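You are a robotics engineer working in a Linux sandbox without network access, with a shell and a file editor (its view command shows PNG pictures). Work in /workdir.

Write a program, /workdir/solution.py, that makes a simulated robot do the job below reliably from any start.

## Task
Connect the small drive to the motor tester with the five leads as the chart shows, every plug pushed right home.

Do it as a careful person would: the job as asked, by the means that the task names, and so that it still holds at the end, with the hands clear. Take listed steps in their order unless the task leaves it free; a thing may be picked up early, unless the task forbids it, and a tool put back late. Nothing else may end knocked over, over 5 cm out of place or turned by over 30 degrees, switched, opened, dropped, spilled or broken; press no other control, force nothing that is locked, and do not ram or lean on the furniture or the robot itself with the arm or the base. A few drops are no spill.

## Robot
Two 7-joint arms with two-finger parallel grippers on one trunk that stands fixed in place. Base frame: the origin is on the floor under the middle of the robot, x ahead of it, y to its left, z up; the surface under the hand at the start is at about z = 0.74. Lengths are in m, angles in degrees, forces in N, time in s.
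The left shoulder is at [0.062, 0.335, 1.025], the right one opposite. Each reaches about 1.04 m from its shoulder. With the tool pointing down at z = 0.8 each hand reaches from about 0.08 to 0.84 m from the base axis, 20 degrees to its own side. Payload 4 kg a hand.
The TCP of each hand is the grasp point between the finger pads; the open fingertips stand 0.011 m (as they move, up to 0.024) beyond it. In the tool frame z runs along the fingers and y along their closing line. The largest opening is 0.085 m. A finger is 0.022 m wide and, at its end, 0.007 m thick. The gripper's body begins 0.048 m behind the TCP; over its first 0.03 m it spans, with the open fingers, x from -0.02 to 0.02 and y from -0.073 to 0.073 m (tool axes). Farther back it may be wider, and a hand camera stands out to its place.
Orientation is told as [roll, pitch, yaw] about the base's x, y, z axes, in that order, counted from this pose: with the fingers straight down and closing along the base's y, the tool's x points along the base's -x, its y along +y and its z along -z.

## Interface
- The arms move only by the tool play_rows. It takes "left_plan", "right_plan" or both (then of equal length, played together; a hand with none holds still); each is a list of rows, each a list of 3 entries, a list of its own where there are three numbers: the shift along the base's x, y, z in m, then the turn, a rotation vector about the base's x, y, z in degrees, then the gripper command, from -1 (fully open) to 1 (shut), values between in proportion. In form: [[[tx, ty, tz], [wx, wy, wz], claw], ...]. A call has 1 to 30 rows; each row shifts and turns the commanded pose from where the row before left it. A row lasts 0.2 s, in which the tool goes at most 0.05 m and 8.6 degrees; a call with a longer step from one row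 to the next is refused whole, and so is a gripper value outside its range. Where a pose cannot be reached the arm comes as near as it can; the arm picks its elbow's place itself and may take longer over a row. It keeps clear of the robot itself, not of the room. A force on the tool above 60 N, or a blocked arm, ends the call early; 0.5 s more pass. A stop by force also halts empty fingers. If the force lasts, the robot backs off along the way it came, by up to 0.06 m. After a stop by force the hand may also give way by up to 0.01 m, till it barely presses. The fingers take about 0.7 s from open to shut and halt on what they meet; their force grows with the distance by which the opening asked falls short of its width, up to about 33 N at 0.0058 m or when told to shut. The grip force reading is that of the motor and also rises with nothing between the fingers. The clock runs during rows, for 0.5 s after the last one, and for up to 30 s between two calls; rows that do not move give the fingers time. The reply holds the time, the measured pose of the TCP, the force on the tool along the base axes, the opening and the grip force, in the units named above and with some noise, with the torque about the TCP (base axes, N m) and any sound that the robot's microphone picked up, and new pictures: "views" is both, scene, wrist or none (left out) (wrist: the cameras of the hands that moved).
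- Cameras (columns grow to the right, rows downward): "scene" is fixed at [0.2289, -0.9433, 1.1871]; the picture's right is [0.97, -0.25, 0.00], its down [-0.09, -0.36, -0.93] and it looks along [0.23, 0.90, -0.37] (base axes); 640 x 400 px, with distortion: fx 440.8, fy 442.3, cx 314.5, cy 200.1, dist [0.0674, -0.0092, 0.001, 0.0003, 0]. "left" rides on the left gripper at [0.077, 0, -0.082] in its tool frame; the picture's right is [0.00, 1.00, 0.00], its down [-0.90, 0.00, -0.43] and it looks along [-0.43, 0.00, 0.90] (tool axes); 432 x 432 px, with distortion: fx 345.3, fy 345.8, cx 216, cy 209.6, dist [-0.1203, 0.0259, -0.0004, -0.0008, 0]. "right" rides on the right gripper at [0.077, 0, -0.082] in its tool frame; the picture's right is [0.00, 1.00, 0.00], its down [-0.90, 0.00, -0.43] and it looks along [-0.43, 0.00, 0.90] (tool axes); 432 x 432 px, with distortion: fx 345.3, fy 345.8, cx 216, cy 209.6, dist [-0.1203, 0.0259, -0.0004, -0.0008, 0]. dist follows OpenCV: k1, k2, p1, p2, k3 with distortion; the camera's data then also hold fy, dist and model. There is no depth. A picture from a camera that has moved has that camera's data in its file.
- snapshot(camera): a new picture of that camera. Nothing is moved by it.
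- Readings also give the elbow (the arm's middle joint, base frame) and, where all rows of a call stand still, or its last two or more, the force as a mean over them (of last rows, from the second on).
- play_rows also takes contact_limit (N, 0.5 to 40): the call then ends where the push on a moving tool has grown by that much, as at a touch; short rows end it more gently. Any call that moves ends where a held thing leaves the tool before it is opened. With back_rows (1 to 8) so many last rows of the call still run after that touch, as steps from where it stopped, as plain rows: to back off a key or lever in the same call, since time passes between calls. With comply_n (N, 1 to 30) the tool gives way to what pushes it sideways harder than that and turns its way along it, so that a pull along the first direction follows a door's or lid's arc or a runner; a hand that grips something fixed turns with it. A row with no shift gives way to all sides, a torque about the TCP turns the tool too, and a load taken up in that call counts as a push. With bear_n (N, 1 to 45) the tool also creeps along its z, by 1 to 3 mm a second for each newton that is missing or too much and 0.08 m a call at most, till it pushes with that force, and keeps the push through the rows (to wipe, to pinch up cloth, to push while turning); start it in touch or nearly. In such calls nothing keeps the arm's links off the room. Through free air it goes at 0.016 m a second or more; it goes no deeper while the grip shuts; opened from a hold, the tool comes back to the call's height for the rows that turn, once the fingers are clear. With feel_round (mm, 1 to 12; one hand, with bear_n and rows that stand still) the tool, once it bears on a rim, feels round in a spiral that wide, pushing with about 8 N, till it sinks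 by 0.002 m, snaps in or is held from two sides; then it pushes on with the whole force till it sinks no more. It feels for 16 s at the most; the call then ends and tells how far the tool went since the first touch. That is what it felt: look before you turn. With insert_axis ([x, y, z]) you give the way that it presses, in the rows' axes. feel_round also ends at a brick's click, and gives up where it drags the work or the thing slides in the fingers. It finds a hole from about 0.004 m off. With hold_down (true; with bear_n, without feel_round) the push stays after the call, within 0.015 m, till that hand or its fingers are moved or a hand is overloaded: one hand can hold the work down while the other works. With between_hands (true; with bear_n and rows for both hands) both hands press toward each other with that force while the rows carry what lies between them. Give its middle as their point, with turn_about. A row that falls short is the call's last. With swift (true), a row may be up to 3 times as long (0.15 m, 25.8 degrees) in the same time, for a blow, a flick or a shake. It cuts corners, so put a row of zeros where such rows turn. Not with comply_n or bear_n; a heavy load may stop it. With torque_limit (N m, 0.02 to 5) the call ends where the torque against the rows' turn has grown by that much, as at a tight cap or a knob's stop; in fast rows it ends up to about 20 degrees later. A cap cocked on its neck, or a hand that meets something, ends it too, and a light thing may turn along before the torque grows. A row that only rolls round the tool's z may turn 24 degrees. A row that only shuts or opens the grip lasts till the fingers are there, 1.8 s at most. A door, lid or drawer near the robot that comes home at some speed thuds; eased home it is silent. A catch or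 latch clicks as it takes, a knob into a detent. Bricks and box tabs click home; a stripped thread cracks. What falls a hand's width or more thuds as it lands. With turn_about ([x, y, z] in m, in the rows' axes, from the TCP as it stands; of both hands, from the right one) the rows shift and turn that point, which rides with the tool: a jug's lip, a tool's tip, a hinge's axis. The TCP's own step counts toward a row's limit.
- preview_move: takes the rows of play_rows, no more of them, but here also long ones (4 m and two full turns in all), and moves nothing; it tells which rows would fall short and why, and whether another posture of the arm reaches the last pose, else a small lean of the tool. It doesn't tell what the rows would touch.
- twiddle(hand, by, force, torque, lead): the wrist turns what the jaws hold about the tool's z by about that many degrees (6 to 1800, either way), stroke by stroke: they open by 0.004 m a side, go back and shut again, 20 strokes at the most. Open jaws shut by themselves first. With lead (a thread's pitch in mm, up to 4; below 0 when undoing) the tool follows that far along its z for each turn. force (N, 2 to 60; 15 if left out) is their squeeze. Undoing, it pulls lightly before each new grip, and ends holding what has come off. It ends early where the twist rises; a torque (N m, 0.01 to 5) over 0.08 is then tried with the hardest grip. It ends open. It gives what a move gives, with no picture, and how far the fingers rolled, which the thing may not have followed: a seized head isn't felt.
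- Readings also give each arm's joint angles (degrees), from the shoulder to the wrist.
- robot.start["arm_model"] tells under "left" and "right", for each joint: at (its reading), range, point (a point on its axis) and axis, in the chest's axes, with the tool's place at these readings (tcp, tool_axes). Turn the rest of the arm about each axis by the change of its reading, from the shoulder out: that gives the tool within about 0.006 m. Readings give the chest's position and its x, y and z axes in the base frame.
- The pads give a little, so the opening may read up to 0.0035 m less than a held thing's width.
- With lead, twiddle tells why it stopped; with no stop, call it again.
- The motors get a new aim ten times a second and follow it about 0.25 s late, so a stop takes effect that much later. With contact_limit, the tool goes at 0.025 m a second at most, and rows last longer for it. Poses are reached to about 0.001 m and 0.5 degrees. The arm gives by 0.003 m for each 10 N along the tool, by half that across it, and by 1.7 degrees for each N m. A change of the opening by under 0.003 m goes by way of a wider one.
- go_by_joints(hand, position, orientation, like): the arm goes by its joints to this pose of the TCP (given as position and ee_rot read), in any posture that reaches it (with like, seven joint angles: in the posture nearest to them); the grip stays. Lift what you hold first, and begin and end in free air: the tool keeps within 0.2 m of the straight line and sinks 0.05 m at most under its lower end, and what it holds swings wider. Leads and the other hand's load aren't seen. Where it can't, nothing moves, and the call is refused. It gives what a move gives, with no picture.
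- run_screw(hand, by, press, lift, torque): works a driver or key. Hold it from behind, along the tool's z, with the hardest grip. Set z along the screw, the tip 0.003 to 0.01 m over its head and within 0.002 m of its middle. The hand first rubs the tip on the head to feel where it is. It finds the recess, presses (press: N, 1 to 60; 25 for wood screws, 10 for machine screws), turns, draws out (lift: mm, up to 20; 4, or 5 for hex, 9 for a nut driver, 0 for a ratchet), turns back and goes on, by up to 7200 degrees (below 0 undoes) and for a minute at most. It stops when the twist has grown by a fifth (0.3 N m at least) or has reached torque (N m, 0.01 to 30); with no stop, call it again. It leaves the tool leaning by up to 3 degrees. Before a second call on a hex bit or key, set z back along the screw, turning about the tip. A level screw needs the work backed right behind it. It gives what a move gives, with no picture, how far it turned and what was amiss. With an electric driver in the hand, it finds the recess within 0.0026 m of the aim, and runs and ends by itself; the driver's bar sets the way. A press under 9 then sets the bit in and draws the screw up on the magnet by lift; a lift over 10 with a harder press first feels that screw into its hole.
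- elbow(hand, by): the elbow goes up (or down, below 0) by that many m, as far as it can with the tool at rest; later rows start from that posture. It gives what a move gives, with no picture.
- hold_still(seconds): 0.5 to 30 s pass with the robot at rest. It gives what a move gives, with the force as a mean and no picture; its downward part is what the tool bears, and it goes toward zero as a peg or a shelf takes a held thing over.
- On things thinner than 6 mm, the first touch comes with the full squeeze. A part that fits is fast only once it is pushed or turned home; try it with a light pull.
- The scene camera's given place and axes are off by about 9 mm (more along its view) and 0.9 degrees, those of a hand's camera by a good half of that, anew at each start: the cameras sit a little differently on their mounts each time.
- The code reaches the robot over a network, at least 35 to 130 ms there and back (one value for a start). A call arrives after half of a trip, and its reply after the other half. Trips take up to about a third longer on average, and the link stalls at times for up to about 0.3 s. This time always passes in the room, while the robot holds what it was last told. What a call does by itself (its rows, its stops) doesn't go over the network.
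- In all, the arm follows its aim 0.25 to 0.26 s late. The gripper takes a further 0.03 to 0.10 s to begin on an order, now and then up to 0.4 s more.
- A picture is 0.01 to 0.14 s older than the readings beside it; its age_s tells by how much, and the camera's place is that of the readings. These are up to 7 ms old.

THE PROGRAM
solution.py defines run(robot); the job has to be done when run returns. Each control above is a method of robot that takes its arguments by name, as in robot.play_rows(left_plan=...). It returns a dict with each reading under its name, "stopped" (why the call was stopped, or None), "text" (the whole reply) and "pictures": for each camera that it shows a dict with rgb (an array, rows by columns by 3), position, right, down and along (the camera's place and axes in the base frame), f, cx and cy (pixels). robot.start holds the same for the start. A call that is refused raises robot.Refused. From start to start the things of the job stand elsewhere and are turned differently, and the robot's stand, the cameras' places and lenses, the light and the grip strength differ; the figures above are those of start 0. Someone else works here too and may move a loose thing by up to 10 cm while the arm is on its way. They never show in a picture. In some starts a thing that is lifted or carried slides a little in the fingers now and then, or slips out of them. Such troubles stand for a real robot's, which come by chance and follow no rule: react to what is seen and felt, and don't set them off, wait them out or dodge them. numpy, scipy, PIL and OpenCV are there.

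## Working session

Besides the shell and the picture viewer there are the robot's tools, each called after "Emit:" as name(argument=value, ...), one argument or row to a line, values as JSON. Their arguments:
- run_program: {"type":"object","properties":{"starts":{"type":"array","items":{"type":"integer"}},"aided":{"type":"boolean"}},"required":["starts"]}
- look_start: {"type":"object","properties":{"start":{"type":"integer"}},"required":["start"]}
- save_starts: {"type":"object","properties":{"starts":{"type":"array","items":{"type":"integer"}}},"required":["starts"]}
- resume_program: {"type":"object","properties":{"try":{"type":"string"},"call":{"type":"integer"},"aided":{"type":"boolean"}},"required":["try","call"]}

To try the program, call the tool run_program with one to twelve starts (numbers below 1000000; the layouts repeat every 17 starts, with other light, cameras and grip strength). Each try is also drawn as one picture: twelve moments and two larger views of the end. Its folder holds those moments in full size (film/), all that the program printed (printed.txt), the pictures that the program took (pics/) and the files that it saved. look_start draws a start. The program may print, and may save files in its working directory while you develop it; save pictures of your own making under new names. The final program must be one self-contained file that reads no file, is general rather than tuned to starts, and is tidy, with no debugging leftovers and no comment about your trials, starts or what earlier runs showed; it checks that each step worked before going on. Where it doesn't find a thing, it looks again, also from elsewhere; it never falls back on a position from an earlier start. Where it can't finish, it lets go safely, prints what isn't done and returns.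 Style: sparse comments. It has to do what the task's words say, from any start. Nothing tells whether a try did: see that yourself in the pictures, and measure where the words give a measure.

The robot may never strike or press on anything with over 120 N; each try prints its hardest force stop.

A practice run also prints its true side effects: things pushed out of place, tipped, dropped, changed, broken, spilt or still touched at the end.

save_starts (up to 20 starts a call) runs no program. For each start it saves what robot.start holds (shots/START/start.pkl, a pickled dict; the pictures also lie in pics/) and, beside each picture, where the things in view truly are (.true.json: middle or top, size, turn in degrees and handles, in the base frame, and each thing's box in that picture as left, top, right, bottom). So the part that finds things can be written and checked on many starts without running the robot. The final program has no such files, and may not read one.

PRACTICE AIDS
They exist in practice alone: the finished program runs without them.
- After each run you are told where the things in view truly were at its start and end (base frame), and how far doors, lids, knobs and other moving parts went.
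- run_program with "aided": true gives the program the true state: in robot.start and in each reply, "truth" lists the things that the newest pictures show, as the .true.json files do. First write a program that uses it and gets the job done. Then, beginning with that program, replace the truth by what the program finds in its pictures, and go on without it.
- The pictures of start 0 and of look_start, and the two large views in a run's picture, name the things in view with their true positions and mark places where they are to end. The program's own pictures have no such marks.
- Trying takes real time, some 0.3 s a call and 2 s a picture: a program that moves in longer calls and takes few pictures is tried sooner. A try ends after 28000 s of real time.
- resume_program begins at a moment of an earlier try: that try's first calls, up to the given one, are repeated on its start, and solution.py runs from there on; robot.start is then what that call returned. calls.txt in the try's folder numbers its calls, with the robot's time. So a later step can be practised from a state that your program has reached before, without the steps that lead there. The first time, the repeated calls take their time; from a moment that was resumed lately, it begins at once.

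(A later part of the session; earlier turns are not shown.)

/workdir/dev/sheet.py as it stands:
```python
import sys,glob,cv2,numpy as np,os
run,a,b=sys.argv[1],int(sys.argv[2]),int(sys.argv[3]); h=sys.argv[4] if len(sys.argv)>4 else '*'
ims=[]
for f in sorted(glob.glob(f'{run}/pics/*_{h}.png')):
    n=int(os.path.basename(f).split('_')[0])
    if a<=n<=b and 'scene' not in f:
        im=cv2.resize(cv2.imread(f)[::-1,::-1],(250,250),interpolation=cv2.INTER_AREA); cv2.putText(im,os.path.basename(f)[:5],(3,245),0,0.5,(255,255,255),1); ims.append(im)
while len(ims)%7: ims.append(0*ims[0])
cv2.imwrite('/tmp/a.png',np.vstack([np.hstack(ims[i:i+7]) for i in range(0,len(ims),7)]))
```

View /workdir/runs/056_start10019/film.png

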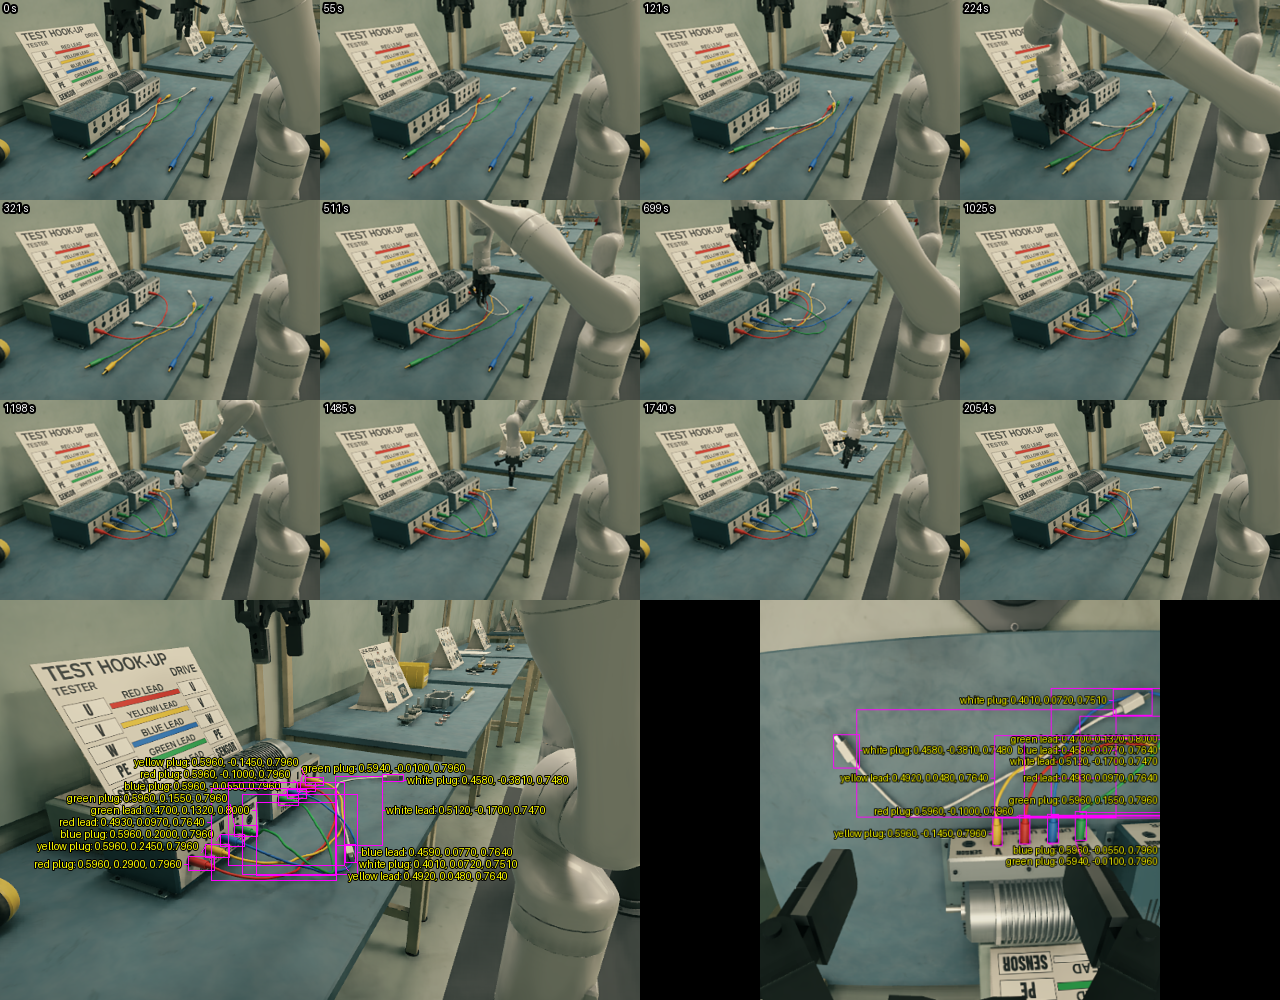

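```bash
cd /workdir && cat src/f_job.py
```

```text
class Job(Workplace):
    """Looks, connects or frees one plug, and looks again, till all are seen to be home."""

    def __init__(self, robot):
        super().__init__(robot)
        self.last_seen = {}
        self.tries, self.drags, self.tips, self.pushes = (Counter() for _ in range(4))

    def work(self):
        self.find_boxes()
        self.study()
        counts = []
        while not counts or len(counts) - np.argmax(counts) < PATIENCE:
            counts.append(len(self.seated))
            if not self.unseated():
                if all([self.check_panel(end) for end in (0, 1)]):
                    return
                continue
            bench, loose = self.survey()
            if loose:
                self.next_step(bench, loose)
            elif self.unseated():
                raise Stuck("a plug was not found")
        raise Stuck("too many attempts in a row failed")

    def withdraw(self):
        """Set down what a hand still holds, and bring both clear."""
        if not self.panels:
            return
        for arm in self.arms:
            if arm.opening == 0 and arm.read("width") > 0.002:
                spot = self.origin + [-0.15, arm.side * 0.2, FINGERTIP + 0.002]
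                self.put_down(arm, (spot, 0, arm.yaw))
            self.rise(arm)
            self.rest(arm)

    def rest(self, arm, ahead=0.0, outward=0.0, down=0.0, look=False):
        """Bring a hand to its place high over its own half of the bench."""
        place = self.origin + [ahead - 0.19, arm.side * (0.24 + outward), 0.41 - down]
        if norm(arm.position - place) > 0.01:
            arm.move((place, 3, arm.side * 3), opening=FULL_OPENING, step=0.049, rest=3 * look)
            arm.relax()

    def rise(self, arm):
        height = self.origin[2] + TRAVEL_HEIGHT - arm.position[2]
        if height > 0.005:
            arm.shift(height * UP, 0.025)

    def lift_clear(self, arm):
        """Lift an empty hand slowly; give way to a cable caught on it, so that it slips off."""
        height, angles = CLEAR_HEIGHT, arm.read("ee_rot")[1:]
        while height > TRAVEL_HEIGHT and not arm.reaches(self.above(arm.position, height), *angles):
            height -= 0.01
        for _ in range(5):
            if arm.shift(self.above(arm.position, height) - arm.position, contact_limit=4):
                return
            pull = arm.read("contact_force")
            print("snag", pull, arm.position) #DBG
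            arm.shift(0.03 * pull / max(norm(pull), 2), contact_limit=4)

    def make_room(self, end, point):
        other = self.arms[1 - end]
        short = 0.3 - other.side * (other.position[1] - point[1])
        if short > 0.02:
            other.shift(np.array([0, other.side * short, 0]), 0.045)

    def find_boxes(self):
        for arm in self.arms:
            arm.move((np.array([0.42, arm.side * 0.26, 1.1]), 0, arm.side * 10))
        found = []
        for x, y, pitch in [(0.6, 0.17, -12), (0.7, 0.3, -25), (0.5, 0.22, -15), (0.75, 0.16, -25)]:
            for arm in self.arms:
                arm.relax()
                found += find_panels(arm.look_at(np.array([x, arm.side * y, 0.8]), 0.45, pitch, 0))
            panels = [panel for _, panel in sorted(found, key=lambda item: -item[0])]
            apart = [panel for panel in panels if norm(panel.centre - panels[0].centre) > 0.24]
            if apart:
                self.panels = sorted([panels[0], apart[0]], key=lambda panel: -panel.centre[1])
                return
        raise Stuck("the tester and the drive were not found")

    def study(self):
        """Measure both panels and read from the chart which lead goes where."""
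        for attempt in range(3):
            for end, arm in enumerate(self.arms):
                self.rest(self.arms[1 - end])
                self.panels[end] = calibrate(arm, self.panels[end])
            for aside, distance, pitch in [(0, 0.48, -33), (0.05, 0.54, -40), (-0.07, 0.54, -40)]:
                target = self.origin + self.panels[1].frame @ [0.28, aside * (1 + attempt), 0.21]
                view = self.arms[1].look_at(target, distance, pitch, self.panels[1].yaw + 5, -6)
                self.wiring = read_chart(view, self.panels)
                if self.wiring:
                    return
        raise Stuck("the chart could not be read")

    def survey(self):
        """Map the bench; while a plug is missing, look from elsewhere and accept fainter signs.

        Give the first map and the loose plugs by their keys.
        """
        maps, sights = [], {colour: [] for colour in COLOURS}
        middle = self.origin + [-0.15, 0, PLUG_RADIUS]
        shifts = [(0, 0, 0), (0.1, 0.1, 0.06), (0.08, -0.08, 0.08), (-0.04, 0.12, 0.05)]
        for shift, least in zip(shifts, (1.05, 0.95, 0.85, 0.4)):
            for arm in self.arms:
                self.rest(arm, *shift, look=True)
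            views = [arm.view() for arm in self.arms]
            if not maps:
                self.edge = self.edge or front_edge(views, self.origin, self.panels[0].yaw)
                self.review_sockets(views)
            maps.append(Bench(views, middle, 0.56, 1.3, self.is_open))
            loose = {}
            for colour in dict(self.unseated()):
                sights[colour] += [(score, plug) for score, plug in maps[-1].find_plugs(colour)
                                   if self.may_be_loose(plug, views)]
                clear = self.name_ends(colour, sights[colour], Bench.CLEAR)
                self.last_seen |= clear
                covered = [maps[0].find_again(plug) for key, plug in self.last_seen.items()
                           if key[0] == colour and key not in clear.keys() | self.seated]
                loose |= self.name_ends(colour, sights[colour] + covered, least)
            SURVEY(self, maps[-1], loose) #DBG
            if len(loose) == len(self.unseated()):
                break
        return maps[0], loose

    def review_sockets(self, views):
        """Look more closely at a panel that does not look as it was left."""
        for end, view in enumerate(views):
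            gaps = {(colour, end): self.gap((colour, end), [view]) for colour in COLOURS}
            if any(gap > 0.003 if k in self.seated else gap < np.inf for k, gap in gaps.items()):
                self.check_panel(end)

    def may_be_loose(self, plug, views):
        """Whether a sighting is neither its lead's end in a socket nor too far from that."""
        spots = [self.in_socket(key, 0).centre for key in self.seated if key[0] == plug.colour]
        return all(norm(view.project(plug.centre) - view.project(spot)) > 16
                   and norm(plug.centre - spot) < LEAD_LENGTH + 0.1
                   for spot in spots for view in views)

    def name_ends(self, colour, sights, least):
        """Tell which of a lead's loose ends the clearest sightings are."""
        ends, plugs = [end for end in (0, 1) if (colour, end) not in self.seated], []
        for score, plug in sorted(sights, key=lambda sight: -sight[0]):
            if score > least and all(0.04 < norm(plug.centre - other.centre) < LEAD_LENGTH + 0.1
                                     for other in plugs):
                plugs.append(plug)
        plugs = sorted(plugs[:len(ends)], key=lambda plug: -plug.centre[1])
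        if len(plugs) == 1 and len(ends) == 2:
            expected = [self.last_seen.get((colour, end), self.panels[end]).centre for end in ends]
            ends.sort(key=lambda end: norm(plugs[0].centre - expected[end]))
        return {(colour, end): plug for end, plug in zip(ends, plugs)}

    def next_step(self, bench, loose):
        """Pull a plug that lies badly to a better place, or else connect the next one."""
        ready = {key: plug for key, plug in loose.items() if self.can_grasp(plug, key[1])}
        walled = [key for key in loose if key not in ready and (self.drags[key] < 3 or not ready)]
        awkward = walled or [key for key, plug in ready.items()
                             if self.drags[key] < 2 and self.clash(key, plug, loose) > 0.7]
        if awkward:
            key = min(awkward, key=lambda key: loose[key].centre[0] + 0.03 * self.drags[key])
            if not walled: print("clash", self.clash(key, loose[key], loose)) #DBG
        else:
            key = self.next_plug(bench, ready)
        print("next", key, loose[key].centre, loose[key].yaw) #DBG
        crowded = self.is_crowded(bench, key, loose) and self.drags[key] % 3 < 2
        if awkward or crowded or self.tries[key] >= 3:
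            self.drag(bench, key, loose)
        else:
            self.connect(key, ready)

    def is_crowded(self, bench, key, loose):
        """Whether a plug is half covered, is hemmed in, or would lay its lead on a neighbour."""
        plug = loose[key]
        own, others = (bench.taken(layer, plug.at(plug.TOP))
                       for layer in (bench.lead(plug.colour), bench.others(plug.colour)))
        return (own < 0.6 and others > 0.05) or any(
            other.hems_in(plug) or (plug.hems_in(other) and self.will_cover(*key, other) > 0.4)
            for other in loose.values() if other is not plug)

    def next_plug(self, bench, loose):
        """The first plug of the order in which the leads are least in each other's way."""
        costs = Counter()
        for key, other in itertools.permutations(loose, 2):
            now, later = self.hindrance(bench, loose, key, other)
            costs[key, other] += now + 0.15 * self.tries[key] + 0.25 * max(self.drags[key] - 3, 0)
            costs[other, key] += later + 0.1 * (loose[key].centre - self.origin)[0]
        followers = {other_end(key) for key in loose if self.needs_both_hands(key, loose)}

        @cache
        def best(waiting):
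            half_done = {key for key in waiting if other_end(key) not in waiting}
            totals = [(sum(costs[key, other] for other in waiting) + 0.2 * len(half_done)
                       + best(waiting - {key})[0], key) for key in half_done & followers or waiting]
            return min(totals, default=(0, None))

        w, o = frozenset(loose), [] #DBG
        while w: o.append(best(w)[1]); w -= {o[-1]} #DBG
        print("order", " ".join(f"{c}{e}" for c, e in o), round(best(frozenset(loose))[0], 2)) #DBG
        return best(frozenset(loose))[1]

    def hindrance(self, bench, loose, key, other):
        """How much another plug and its cable hinder taking this one: now, and once it is in."""
        plug, colour = loose[key], other[0]
        now = 5 * loose[other].hems_in(plug)
        later = 2 * self.will_cover(*other, plug) + 4 * (not self.can_grasp(plug, key[1], {other}))
        partner = loose.get(other_end(other), loose[other])
        if colour == plug.colour:
            pushed_off = not self.is_open(plug.at([0.1, 0, 0]), 0.04)
            later += norm(plug.centre - self.socket(*other)) + pushed_off
        elif norm(loose[other].centre - plug.centre) <= norm(partner.centre - plug.centre):
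            zones = [(0.3, plug.at(plug.FLANKS), 0.01), (2, plug.at(plug.TOP), 0.05),
                     (0.7, bench.trace(plug)[:40], 0)]
            now += sum(cost * (bench.taken(bench.lead(colour), zone) > least)
                       for cost, zone, least in zones)
        return now, later

    def drag(self, bench, key, loose):
        arm, plan = self.arms[key[1]], Tow(self, bench, key, loose).plan(self.drags[key])
        self.drags[key] += 1
        self.tries[key] = 0
        if plan is None:
            return
        (position, pitch, yaw), shift = plan
        self.make_room(key[1], position)
        over = position + turn(0, min(pitch, 0), yaw) @ [0, 0, TRAVEL_HEIGHT - FINGERTIP]
        if arm.move((over, pitch, yaw), opening=0.0):
            arm.move((position + 0.025 * UP, pitch, yaw), step=0.025)
            arm.move((position - 0.004 * UP, pitch, yaw), step=0.003, contact_limit=2.5)
            down = arm.position[2] < position[2] + 0.008
            # Unless they go towards the boxes, the fingers can stretch a connected lead.
            limit = 18 if shift[0] > 0.4 * norm(shift) or not self.seated else 7
            if down and not arm.shift(shift, 0.008, bear_n=4, contact_limit=limit):
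                arm.shift(-0.01 * shift / norm(shift))
        self.lift_clear(arm)

    def connect(self, key, loose):
        """Plug in one end of a lead, and the other too if that has to be held meanwhile."""
        partner, second = other_end(key), None
        arm, other = self.arms[key[1]], self.arms[partner[1]]
        first = self.take(key, loose[key])
        if not (first and self.lift(arm, first[1])):
            return
        if self.needs_both_hands(key, loose):
            second = self.take(partner, loose[partner])
            print("both", bool(second)) #DBG
            if not second:
                self.rest(other)
        self.deliver(key, *first)
        if second:
            self.rest(arm)
            if key not in self.seated:
                self.let_go(other)
            elif self.lift(other, second[1]):
                self.deliver(partner, *second)

    def needs_both_hands(self, key, loose):
        """Whether the other hand should hold the lead's other plug while this one goes in.

        A slack cable coils, and its twist would roll a flat plug onto its edge.
        """
        partner = loose.get(other_end(key))
        if partner is None or partner.colour != "white":
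            return False
        offset = self.socket(*key) - partner.centre
        slack = LEAD_LENGTH - norm(self.socket(*key) - partner.at([-PLUG_TAIL, 0, 0]))
        return self.arms[key[1]].side * offset[1] > 0.15 and norm(offset) > 0.22 and slack > 0.07

    def deliver(self, key, pose, held):
        if self.insert(key, held):
            self.seated.add(key)
            self.drags.clear()
        else:
            self.put_down(self.arms[key[1]], pose)

    def inspect(self, arm, plug):
        """Look down on a plug from two places; give it with their maps, or None if it is gone."""
        yaw = arm.wound(plug.yaw, plug.centre)
        views = [arm.look_at(plug.at([-GRIP_BACK, aside, 0]), 0.23, 12, yaw, 12 - CAMERA_TILT)
                 for aside in (0.03, -0.03)]
        maps = [Bench([view], plug.centre, 0.22, 0.22, self.is_open) for view in views]
        sights = []
        for bench in maps:
            sights += [(score, found) for score, found in bench.find_plugs(plug.colour)
                       if score > 0.5 and norm(found.centre - plug.centre) < 0.045][:1]
        if not sights:
            print("inspect: nothing") #DBG
            return None
        guesses = [found for _, found in sorted(sights, key=lambda sight: -sight[0])]
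        if len(sights) == 2:
            eyes = np.array([view.eye for view in views])
            spots = np.array([found.centre for _, found in sights])
            base = eyes[0] - eyes[1]
            part = base @ base / (base @ (base - spots[0] + spots[1]))
            guesses[1] = guesses[0]._replace(centre=np.mean(eyes + part * (spots - eyes), 0))
        guesses += [guess._replace(yaw=guess.yaw + 180) for guess in guesses]
        fits = [fit_plug(guess, views, (0.004, 0.002, 0.003, 4, 3)) for guess in guesses]
        found, share = max(fits, key=lambda fit: fit[1] + 0.02 * (fit is fits[0]))
        print("inspect", np.round([s for s, _ in sights], 2), np.round([f[1] for f in fits], 2), CMP(found)) #DBG
        if found.centre[2] < plug.centre[2] + 0.002 and abs(found.pitch) < 5:
            found = found._replace(centre=self.above(found.centre, PLUG_RADIUS), pitch=0.0)
        return (found, maps) if share > 0.65 else None

    def way_in(self, end, plug, maps):
        """Where the hand comes down and where it grips; None if it cannot get at the plug.

        A cable across the plug is pushed back off it, and the fingertips stay over one beside it.
        """
        def taken(zone):
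            return min(bench.taken(bench.others(plug.colour), plug.at(zone)) for bench in maps)

        flanked = taken(plug.FLANKS) > 0.01
        bare = max(bench.taken(bench.lead(plug.colour), plug.at(plug.SHOULDERS)) for bench in maps)
        crossed = taken(plug.TOP) > 0.05 or (flanked and bare < 0.96)
        pose = self.grasp_pose(plug, CABLE if flanked else 0.001)
        print("way_in", taken(plug.FLANKS), taken(plug.TOP)) #DBG
        if not self.can_grasp(plug, end, margin=0.002):
            return None
        hooked = any(bench.lies_on_pin(colour, plug) for bench in maps for colour, _ in self.seated)
        if hooked: print("hooked") #DBG
        if not (crossed or hooked):
            return pose[0], pose
        # Close to its socket a cable cannot give way far.
        give = min([norm(plug.centre - self.socket(*key)) - 0.08 for key in self.seated], default=1)
        farthest = min(give + 0.01 * self.drags[plug.colour, end], 0.08)
        for ahead in np.outer(np.arange(0.015, farthest, 0.01), [1, 0, 0]):
            shift = turn(yaw=plug.yaw) @ ahead
            if (taken(plug.JAWS + ahead) < 0.02
                    and self.can_grasp(plug._replace(centre=plug.centre + shift), end)):
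                print("ahead", ahead[0]) #DBG
                return pose[0] + shift, pose
        return None

    def take(self, key, plug):
        """Grip a plug by its body; give the hand's pose and the plug's place in the hand."""
        arm = self.arms[key[1]]
        self.tries[key] += 1
        self.last_seen.pop(key, None)
        self.make_room(key[1], plug.centre)
        seen = self.inspect(arm, plug)
        if seen is None:
            return None
        plug, way = seen[0], self.way_in(key[1], *seen)
        if way is None:
            self.tries[key] += 2
            return None
        landing, (position, pitch, yaw) = way
        yaw = arm.wound(yaw, position)
        if not arm.move((self.above(landing, TRAVEL_HEIGHT), pitch, yaw),
                        opening=plug.width + 0.006, rest=3):
            return None
        arm.move((landing + 0.03 * UP, pitch, yaw), step=0.03)
        arm.move((landing + 0.018 * UP, pitch, yaw), contact_limit=5)
        arm.move((landing, pitch, yaw), (position, pitch, yaw), step=0.004, contact_limit=5)
        if 0.0007 < (high := arm.position[2] - position[2]) < 0.004:
            arm.shift(-high * UP)
        held = Plug(plug.colour, (plug.centre - arm.position) @ arm.frame * [1, 0, 1],
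                    plug.pitch - pitch, 0.0)
        x, _, z = held.at([-GRIP_BACK, 0, 0])
        if abs(x) > 0.006 or z < 0.0008 - FINGERTIP:
            self.tries[key] += 1
        elif plug.is_on_edge(arm.grip(0.0)):
            self.lay_flat(key, plug._replace(pitch=0.0, yaw=yaw))
            return None
        elif plug.is_gripped(arm.read("width")):
            return (position, pitch, yaw), held
        print("pick failed", x, z + FINGERTIP, arm.read("width"), arm.position[2]) #DBG
        self.let_go(arm)
        return None

    def lay_flat(self, key, plug):
        """Tip over a flat plug that stands on its edge in the fingers.

        It only falls with its cable's twist, which is mostly towards the boxes.
        """
        arm = self.arms[key[1]]
        roll = TIPPING_ROLL * (arm.side if self.tips[key] % 3 < 2 else -arm.side)
        self.tips[key] += 1
        poses = self.tipping_poses(arm, plug, roll, self.last_seen.values())
        print("tip", roll, poses) #DBG
        if poses is None:
            self.let_go(arm)
            return
        self.tries[key] = min(self.tries[key], 2)
        (position, _, yaw), out = poses
        upright = self.above(position, 0.065), 0, yaw
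        arm.grip(plug.width + 0.006)
        arm.move(self.grasp_pose(plug, TIPPING_GRIP))
        arm.grip(0.0)
        arm.shift(0.03 * UP)
        if (arm.move(upright, contact_limit=5)
                and arm.move((position + 0.03 * UP, 0, yaw), roll=roll, contact_limit=5)):
            arm.shift(-0.033 * UP, 0.004, contact_limit=2)
            arm.grip(0.019)
            arm.move(out, roll=roll, step=0.004, contact_limit=5)
        arm.move(upright)
        if arm.opening == 0:
            arm.move((self.above(position, FINGERTIP + TIPPING_GRIP), 0, yaw), contact_limit=3)
        self.let_go(arm)

    def lift(self, arm, held):
        """Lift a gripped plug; tell whether it came along."""
        self.rise(arm)
        if held.is_gripped(arm.read("width")):
            return True
        print("lift failed", arm.read("width")) #DBG
        self.let_go(arm)
        return False

    def let_go(self, arm):
        """Open in two steps while still low, so that nothing rides up between the fingers."""
        arm.grip(0.026)
        arm.shift(0.025 * UP)
        arm.grip(0.06)
        self.lift_clear(arm)

    def put_down(self, arm, pose):
        position, pitch, yaw = pose
        self.rise(arm)
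        if arm.read("width") > 0.002:
            arm.move((self.above(position, TRAVEL_HEIGHT), pitch, yaw),
                     (position + 0.04 * UP, pitch, yaw), step=0.025)
            arm.move(pose, contact_limit=3)
            self.let_go(arm)

    def aim(self, key, held, gap):
        """The hand's pose that sets the held plug's tip so far before its socket."""
        panel, pitch = self.panels[key[1]], np.clip(-held.pitch, -25, 4)
        tip = turn(0, pitch, panel.yaw) @ held.at([PLUG_FACE + held.pin, 0, 0])
        return self.socket(*key) - gap * panel.frame[:, 0] - tip, pitch, panel.yaw

    def depth(self, end, held):
        arm = self.arms[end]
        tip = arm.position + arm.frame @ held.at([PLUG_FACE + held.pin, 0, 0])
        return self.panels[end].local(tip)[0]

    def check_hold(self, arm, held):
        """Where the plug sits in the fingers now; None if it is gone or badly held."""
        _, pitch, yaw = arm.read("ee_rot")
        centre, view = arm.position + arm.frame @ held.centre, arm.view()
        expected = Plug(held.colour, centre, pitch + held.pitch, yaw)
        seen, share = fit_plug(expected, [view], (0.004, 0.0004, 0.003, 5, 0.7))
        print("hold", share, "was", held.centre, held.pitch, CMP(expected), "now", CMP(seen)) #DBG
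        ends = lattice([-PLUG_FACE, PLUG_FACE + held.pin], 0, 0)
        slid = np.abs(view.project(seen.at(ends)) - view.project(expected.at(ends)))[:, 1].max()
        print("slid px", round(slid, 1)) #DBG
        if slid < 8:
            seen = seen._replace(centre=(seen.centre + expected.centre) / 2,
                                 pitch=(seen.pitch + expected.pitch) / 2)
        held = Plug(held.colour, (seen.centre - arm.position) @ arm.frame, seen.pitch - pitch, 0.0)
        usable = -8 < held.pitch < 27 and held.centre[0] > -0.002
        return held if usable and share > 0.55 and held.is_gripped(arm.read("width")) else None

    def insert(self, key, held):
        """Carry the held plug to its socket and push it home; tell whether it is."""
        end = key[1]
        arm, axis = self.arms[end], self.panels[end].frame[:, 0]
        pose = self.aim(key, held, 0.022)
        if not arm.move((self.above(pose[0], TRAVEL_HEIGHT), *pose[1:]), pose, contact_limit=10):
            return False
        for attempt in range(3):
            arm.move(self.aim(key, held, 0.008), contact_limit=4, rest=3, look=True)
            held = self.check_hold(arm, held)
            if held is None:
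                break
            arm.move(self.aim(key, held, 0.004), contact_limit=4)
            arm.move(self.aim(key, held, -0.008), step=0.003, contact_limit=6)
            print("depth", self.depth(end, held)) #DBG
            if self.depth(end, held) < 0.004:
                arm.play([], rest=2, bear_n=10, feel_round=4 + 2 * attempt,
                         insert_axis=axis.tolist())
                print("depth", self.depth(end, held)) #DBG
            if self.depth(end, held) > 0.004 and self.push_home(end, held):
                return True
            for _ in range(3):
                if self.depth(end, held) > -0.004:
                    arm.shift(-axis * (self.depth(end, held) + 0.01), 0.005)
        arm.shift(-0.02 * axis, 0.01)
        return False

    def push_home(self, end, held):
        """Push till the plug goes no further, and let go if that is all the way."""
        arm, axis = self.arms[end], self.panels[end].frame[:, 0]
        for force in (22, 23):
            arm.shift(axis * (held.pin - self.depth(end, held) + 0.02), 0.003, contact_limit=force)
            snapped = "snap" in arm.reply["text"]
            for _ in range(3):
                arm.shift(0.002 * axis, rest=3)
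                push = -arm.read("contact_force") @ axis
                print("press", -push) #DBG
                if push > 7:
                    break
            short = held.pin - self.depth(end, held)
            print("short", short) #DBG
            if short < (0.0035 if snapped else 0.0015):
                arm.shift(-push * WRIST_GIVE * axis)
                arm.grip(held.width + 0.009)
                arm.shift(0.02 * UP, 0.01)
                self.lift_clear(arm)
                return True
        return False

    def check_panel(self, end):
        """See that each plug of a panel is right home; tell whether all were."""
        arm, panel, good = self.arms[end], self.panels[end], True
        self.rest(self.arms[1 - end])
        views = [arm.look_at(panel.at([-0.02, aside, 0]), 0.25, 0, panel.yaw, -6)
                 for aside in (0.02, -0.02)]
        for key in itertools.product(COLOURS, [end]):
            gap = self.gap(key, views)
            print("check", key, gap) #DBG
            if gap < 0.001 + 0.0005 * self.pushes[key]:
                self.seated.add(key)
            elif gap < np.inf or key in self.seated:
                good = False
                self.seated.discard(key)
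                self.pushes[key] = min(self.pushes[key] + 1, 2)
                if self.push_again(end, self.in_socket(key, gap if gap < np.inf else 0)):
                    self.seated.add(key)
        self.rest(arm)
        return good

    def push_again(self, end, plug):
        """Take hold of a plug in its socket and push it home; tell whether it was there."""
        arm, held = self.arms[end], Plug(plug.colour, np.array([GRIP_BACK, 0, -0.018]), 0.0, 0.0)
        position, opening = plug.centre - turn(yaw=plug.yaw) @ held.centre, plug.width + 0.009
        arm.move((self.above(position, TRAVEL_HEIGHT), 0, plug.yaw), opening=opening, rest=2)
        there = arm.move((position, 0, plug.yaw), contact_limit=5) and plug.is_gripped(arm.grip(0))
        if not (there and self.push_home(end, held)):
            arm.grip(opening)
            self.lift_clear(arm)
        return there


def run(robot):
    job = Job(robot)
    try:
        job.work()
        print("All five leads are connected as the chart shows, and every plug is home.")
    except (Stuck, robot.Refused) as trouble:
        left = ", ".join(f"{colour} at the {BOXES[end]}" for colour, end in job.unseated())
        print(f"Not finished: {trouble}. Not plugged in: {left or 'none, but not all seen home'}.")
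    finally:
        job.withdraw()
```

```bash
cd /workdir && R=runs/056_start10019; python3 dev/sheet.py $R 326 535; cp /tmp/a.png /tmp/a1.png;  python3 dev/sheet.py $R 557 760; cp /tmp/a.png /tmp/a2.png; cat src/e_*.py
```

```text
def hand_outline(opening):
    """Points on the surface of the fingers, the gripper's body and its camera."""
    half = opening / 2
    levels = [-FINGERTIP, 0.0, 0.014, 0.027, 0.048, 0.07, 0.078, 0.12]
    widths = [half + 0.007, half + 0.014, half + 0.016, half + 0.033, 0.058, 0.069, 0.069, 0.06]
    depths = [0.011, 0.011, 0.014, 0.02, 0.02, 0.02, 0.038, 0.038]
    heights = np.arange(-FINGERTIP, 0.12, 0.008)
    sizes = [np.interp(heights, levels, depths), np.interp(heights, levels, widths), heights]
    body = lattice([-1, 1], span(1, 0.5), 1).reshape(-1, 1, 3) * np.transpose(sizes)
    camera = CAMERA + lattice(*[[-0.028, 0.028]] * 3)
    return np.vstack([body.reshape(-1, 3), camera.reshape(-1, 3)])


def other_end(key):
    return key[0], 1 - key[1]


class Workplace:
    """What is known of the bench, the two boxes and the plugs that sit in them.

    A plug's key is (colour, end). End 0 goes to the left box by the left arm, end 1 to the
    right box by the right arm.
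    """

    KEYS = list(itertools.product(COLOURS, (0, 1)))

    def __init__(self, robot):
        self.arms = [Arm(robot, "left"), Arm(robot, "right")]
        self.panels, self.wiring, self.edge = [], None, None
        self.seated = set()

    @property
    def origin(self):
        """The point of the bench midway between the two panels."""
        return (self.panels[0].centre + self.panels[1].centre) / 2 - SOCKET_HEIGHT * UP

    def above(self, point, height):
        return np.append(point[:2], self.origin[2] + height)

    def unseated(self):
        return [key for key in self.KEYS if key not in self.seated]

    def socket(self, colour, end):
        return self.panels[end].sockets[self.wiring[end][colour]]

    def in_socket(self, key, gap):
        panel = self.panels[key[1]]
        centre = self.socket(*key) - (PLUG_FACE + gap) * panel.frame[:, 0]
        return Plug(key[0], centre, 0.0, panel.yaw)

    def gap(self, key, views):
        """How far a plug is seen to stand out of its socket; infinite if it is not there."""
        for gap, droop in [(0, 0.7), (0.011, 3)]:
            plug, share = fit_plug(self.in_socket(key, gap), views,
                                   (0.004, 0.0007, 0.0007, droop, 1), with_pin=False)
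            if share > 0.75:
                return -self.in_socket(key, 0).local(plug.centre)[0]
        return np.inf

    def will_cover(self, colour, end, plug):
        """How much this half of a connected lead will lie on a plug: 1 across it, 2 along it."""
        axis = self.panels[0].frame[:, 0]
        sockets = np.array([self.socket(colour, end), self.socket(colour, 1 - end)])
        near, far = sockets - (PLUG_FACE + PLUG_TAIL) * axis
        depth = np.sqrt(max(0.192 * LEAD_LENGTH ** 2 - norm(near - far) ** 2 / 4, 0))
        ellipse = heading(np.arange(0.0, 91, 3)) @ [(near - far) / 2, -depth * axis, UP]
        loop = plug.local((near + far) / 2 + ellipse)[:, :2]
        course = np.gradient(loop, axis=0)[norm(loop).argmin()]
        return np.exp(-(norm(loop).min() / 0.035) ** 2) * (1 + (course[0] / norm(course)) ** 2)

    def clash(self, key, plug, loose):
        """How surely this plug or one ahead of it gets covered, whichever goes in first."""
        return max((min(self.will_cover(*key, rival), self.will_cover(*other, plug))
                    for other, rival in loose.items()
                    if rival.colour != plug.colour and plug.local(rival.centre)[0] > 0), default=0)

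    def is_open(self, points, margin=0.004, fringes=False):
        """Whether the points lie on the free part of the bench.

        Its fringes are a strip past its edge and the boxes' flanges.
        """
        depth, half_box = (self.edge + 0.014, 0.125) if fringes else (self.edge, 0.155)
        free = self.panels[0].local(points)[..., 0] > margin - depth
        for panel in self.panels:
            x, y, _ = np.moveaxis(panel.local(points), -1, 0)
            free &= (x < 0.003 - margin) | ((np.abs(y) > half_box + margin) & (x < 0.12))
        return free

    def clearance(self, position, pitch, yaw, opening, seated=None, roll=0.0):
        """The gap between a hand and the boxes with the plugs that sit in them."""
        hand, gap = position + hand_outline(opening) @ turn(roll, pitch, yaw).T, np.inf
        for end, panel in enumerate(self.panels):
            blocks = [([0, -0.127, -0.1], [0.3, 0.127, 0.047]),
                      ([0, -0.147, -0.1], [0.3, 0.147, -0.043])]
            for colour in COLOURS:
                if (colour, end) in (self.seated if seated is None else seated):
                    socket = panel.local(self.socket(colour, end))
                    blocks.append((socket - [0.052, 0.009, 0.008], socket + [0, 0.009, 0.008]))
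            local, (low, high) = panel.local(hand)[:, None], np.swapaxes(blocks, 0, 1)
            gap = min(gap, norm(local - np.clip(local, low, high)).min())
        return gap

    def grasp_pose(self, plug, lowest=0.0):
        """The hand's pose round a plug, with the fingertips no lower than so far over the bench."""
        pitch = max(plug.pitch - np.clip(plug.pitch, 0, 15), -30)
        frame = turn(0, pitch, plug.yaw)
        tips = plug.at([-GRIP_BACK, 0, 0]) - 0.007 * frame[:, 2]
        tips[2] = max(tips[2], self.origin[2] + lowest + 0.011 * abs(frame[2, 0]))
        return tips + FINGERTIP * frame[:, 2], pitch, plug.yaw

    def can_grasp(self, plug, end, seated=None, margin=0.004):
        position, pitch, yaw = self.grasp_pose(plug)
        inward = position - (margin - 0.004) * heading(0.0)
        return (self.arms[end].reaches(inward, pitch, yaw)
                and self.clearance(position, pitch, yaw, plug.width + 0.006, seated) > margin)

    def tipping_poses(self, arm, plug, roll, others):
        """Where a hand leaning aside can rest a plug on its corner, and where it backs out to."""
        side, spines = np.sign(roll), [other.at(other.SPINE) for other in others]
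        for back, swing in itertools.product((0.08, 0.02), sorted(span(105, 15), key=abs)):
            yaw = plug.yaw + swing
            corner = self.above(plug.at([-back, 0, 0]) + 0.08 * heading(yaw), 0)
            lever = turn(roll, 0, yaw) @ [-GRIP_BACK, side * PLUG_RADIUS, FINGERTIP + TIPPING_GRIP]
            aside = heading(yaw - side * 90)
            poses = [(corner + lever + by * aside, 0, yaw) for by in (0, 0.02)]
            crowded = within(np.linspace(corner, corner + 0.13 * aside, 10), spines, 0.035)
            if not crowded and self.is_open(corner + 0.04 * heading(yaw), 0.04) and all(
                    0.25 < arm.wrist(*pose, roll)[0] < self.origin[0]
                    and arm.reaches(*pose, roll=part * roll)
                    and self.clearance(*pose, 0.02, roll=part * roll) > 0.015
                    for pose in poses for part in (0, 0.5, 1)):
                return poses
        return None

    def press_pose(self, arm, point):
        """A pose in which the shut fingertips rest on the cable at this point, if there is one."""
        stances = [(0, 0, 0), (-8, 0, 0), (-10, 0, 0.004), (-10, 0, 0.008), (10, 0, 0),
                   (16, 0, 0.003), (22, 0, 0.005), (0, 45, 0), (0, 90, 0)]
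        for pitch, swing, back in stances:
            yaw = self.panels[0].yaw + arm.side * swing
            lever = turn(0, pitch, yaw) @ [-back, 0, FINGERTIP]
            pose = self.above(point, CABLE) + lever, pitch, yaw
            if arm.reaches(*pose) and self.clearance(*pose, 0) > 0.003:
                return pose
        return None


class Tow:
    """Plans how to pull a plug into the open, with the shut fingers pressed on its cable."""

    def __init__(self, place, bench, key, loose):
        self.place, self.bench, self.plug, self.end = place, bench, loose[key], key[1]
        self.key, self.loose, self.path = key, loose, bench.trace(self.plug)
        self.others = bench.others(self.plug.colour)
        self.busy = cv2.GaussianBlur(self.others, (0, 0), 12)
        connected = sum(bench.lead(c) * ({(c, 0), (c, 1)} <= place.seated) for c in COLOURS)
        self.connected = cv2.dilate(connected, np.ones((15, 15)))
        self.neighbours = [plug.at(plug.SPINE) for other, plug in loose.items() if other != key]
        self.overhung = [place.above(place.socket(*other), PLUG_RADIUS) - [x, 0, 0]
                         for other in place.seated for x in (0.05, 0.08, 0.11)]

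    def plan(self, tries):
        """The best pose to press in and the shift from there; more varied after more tries."""
        rng, options = np.random.default_rng(tries), []
        for index in range(3, len(self.path), 2):
            pose = self.place.press_pose(self.place.arms[self.end], self.path[index])
            if pose is None or within(self.path[index], self.neighbours, 0.022):
                continue
            base = self.press_cost(index, pose[2]) + 0.4 * tries * rng.random()
            for way, length in itertools.product(span(180, 15)[1:], (0.04, 0.07, 0.1, 0.13, 0.16)):
                shift = length * heading(way)
                result = self.towed(index, shift)
                if self.is_possible(index, pose, shift, result):
                    cost = base + self.pull_cost(index, shift, result) + 0.2 * tries * rng.random()
                    options.append((cost, pose, shift))
            if len(options) > 700:
                break
        if options: print("drag", (self.plug.colour, self.end), self.plug.centre, "cost", (b := min(options, key=lambda o: o[0]))[0], *b[1], b[2]) #DBG
        return min(options, key=lambda option: option[0])[1:] if options else None

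    def towed(self, index, shift):
        """Where the plug comes to lie: it goes with the fingers, but lags if it is far off."""
        before = self.plug.centre - self.path[index]
        after = before - np.interp(norm(before), [0.07, 0.2], [0, 0.8]) * shift
        after *= norm(before) / max(norm(before), norm(after))
        swing = np.degrees(np.arctan2(np.cross(before, after)[2], before @ after))
        return Plug(self.plug.colour, self.path[index] + shift + after, 0.0, self.plug.yaw + swing)

    def is_possible(self, index, pose, shift, result):
        place, (position, pitch, yaw) = self.place, pose
        goal, partner = self.path[index] + shift, other_end(self.key)
        taut = norm(goal - place.socket(*partner)) > LEAD_LENGTH - 0.005 * index
        return (norm(result.centre - self.plug.centre) >= 0.02
                and not (taut and partner in place.seated)
                and place.is_open(np.array([goal, result.centre]), 0.04).all()
                and place.arms[self.end].reaches(position + shift, pitch, yaw)
                and all(place.clearance(position + part * shift, pitch, yaw, 0) >= 0.003
                        for part in (0.15, 0.4, 0.7, 1)))

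    def press_cost(self, index, yaw):
        sole = lattice(span(0.013, 0.001), span(0.009, 0.001), 0) @ turn(yaw=yaw).T
        own, others = (self.bench.under(layer, self.path[index] + sole).mean()
                       for layer in (self.bench.lead(self.plug.colour), self.others))
        return 0.05 * index + 8 * others + 2 * (own < 0.08)

    def pull_cost(self, index, shift, result):
        track = np.linspace(self.path[index], self.path[index] + shift, 30)
        swept = np.vstack([track, np.linspace(self.plug.centre, result.centre, 15)])
        return (norm(shift) * (8 + 150 * self.bench.under(self.busy, swept).mean())
                + 2 * within(track, self.neighbours, 0.025)
                + 3 * within(track, self.overhung, 0.04)
                + 4 * np.maximum.accumulate(self.bench.under(self.connected, track)).mean()
                + self.place_cost(result))

    def place_cost(self, plug):
        place, zones = self.place, (plug.TOP, plug.FLANKS)
        return (3 * self.bench.under(self.busy, plug.centre)
                + 3 * sum(self.bench.taken(self.connected, plug.at(zone)) for zone in zones)
                + sum(within(plug.at(plug.SPINE), self.neighbours, gap) for gap in (0.02, 0.035))
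                + 2 * place.clash(self.key, plug, self.loose)
                + 5 * (not place.can_grasp(plug, self.end, margin=0.014))
                + 0.5 * (not place.can_grasp(plug, self.end, margin=0.03))
                + 0.3 * (not place.can_grasp(plug, self.end, place.KEYS, margin=0.01))
                + 0.5 * (not place.is_open(plug.centre, 0.07)))
```

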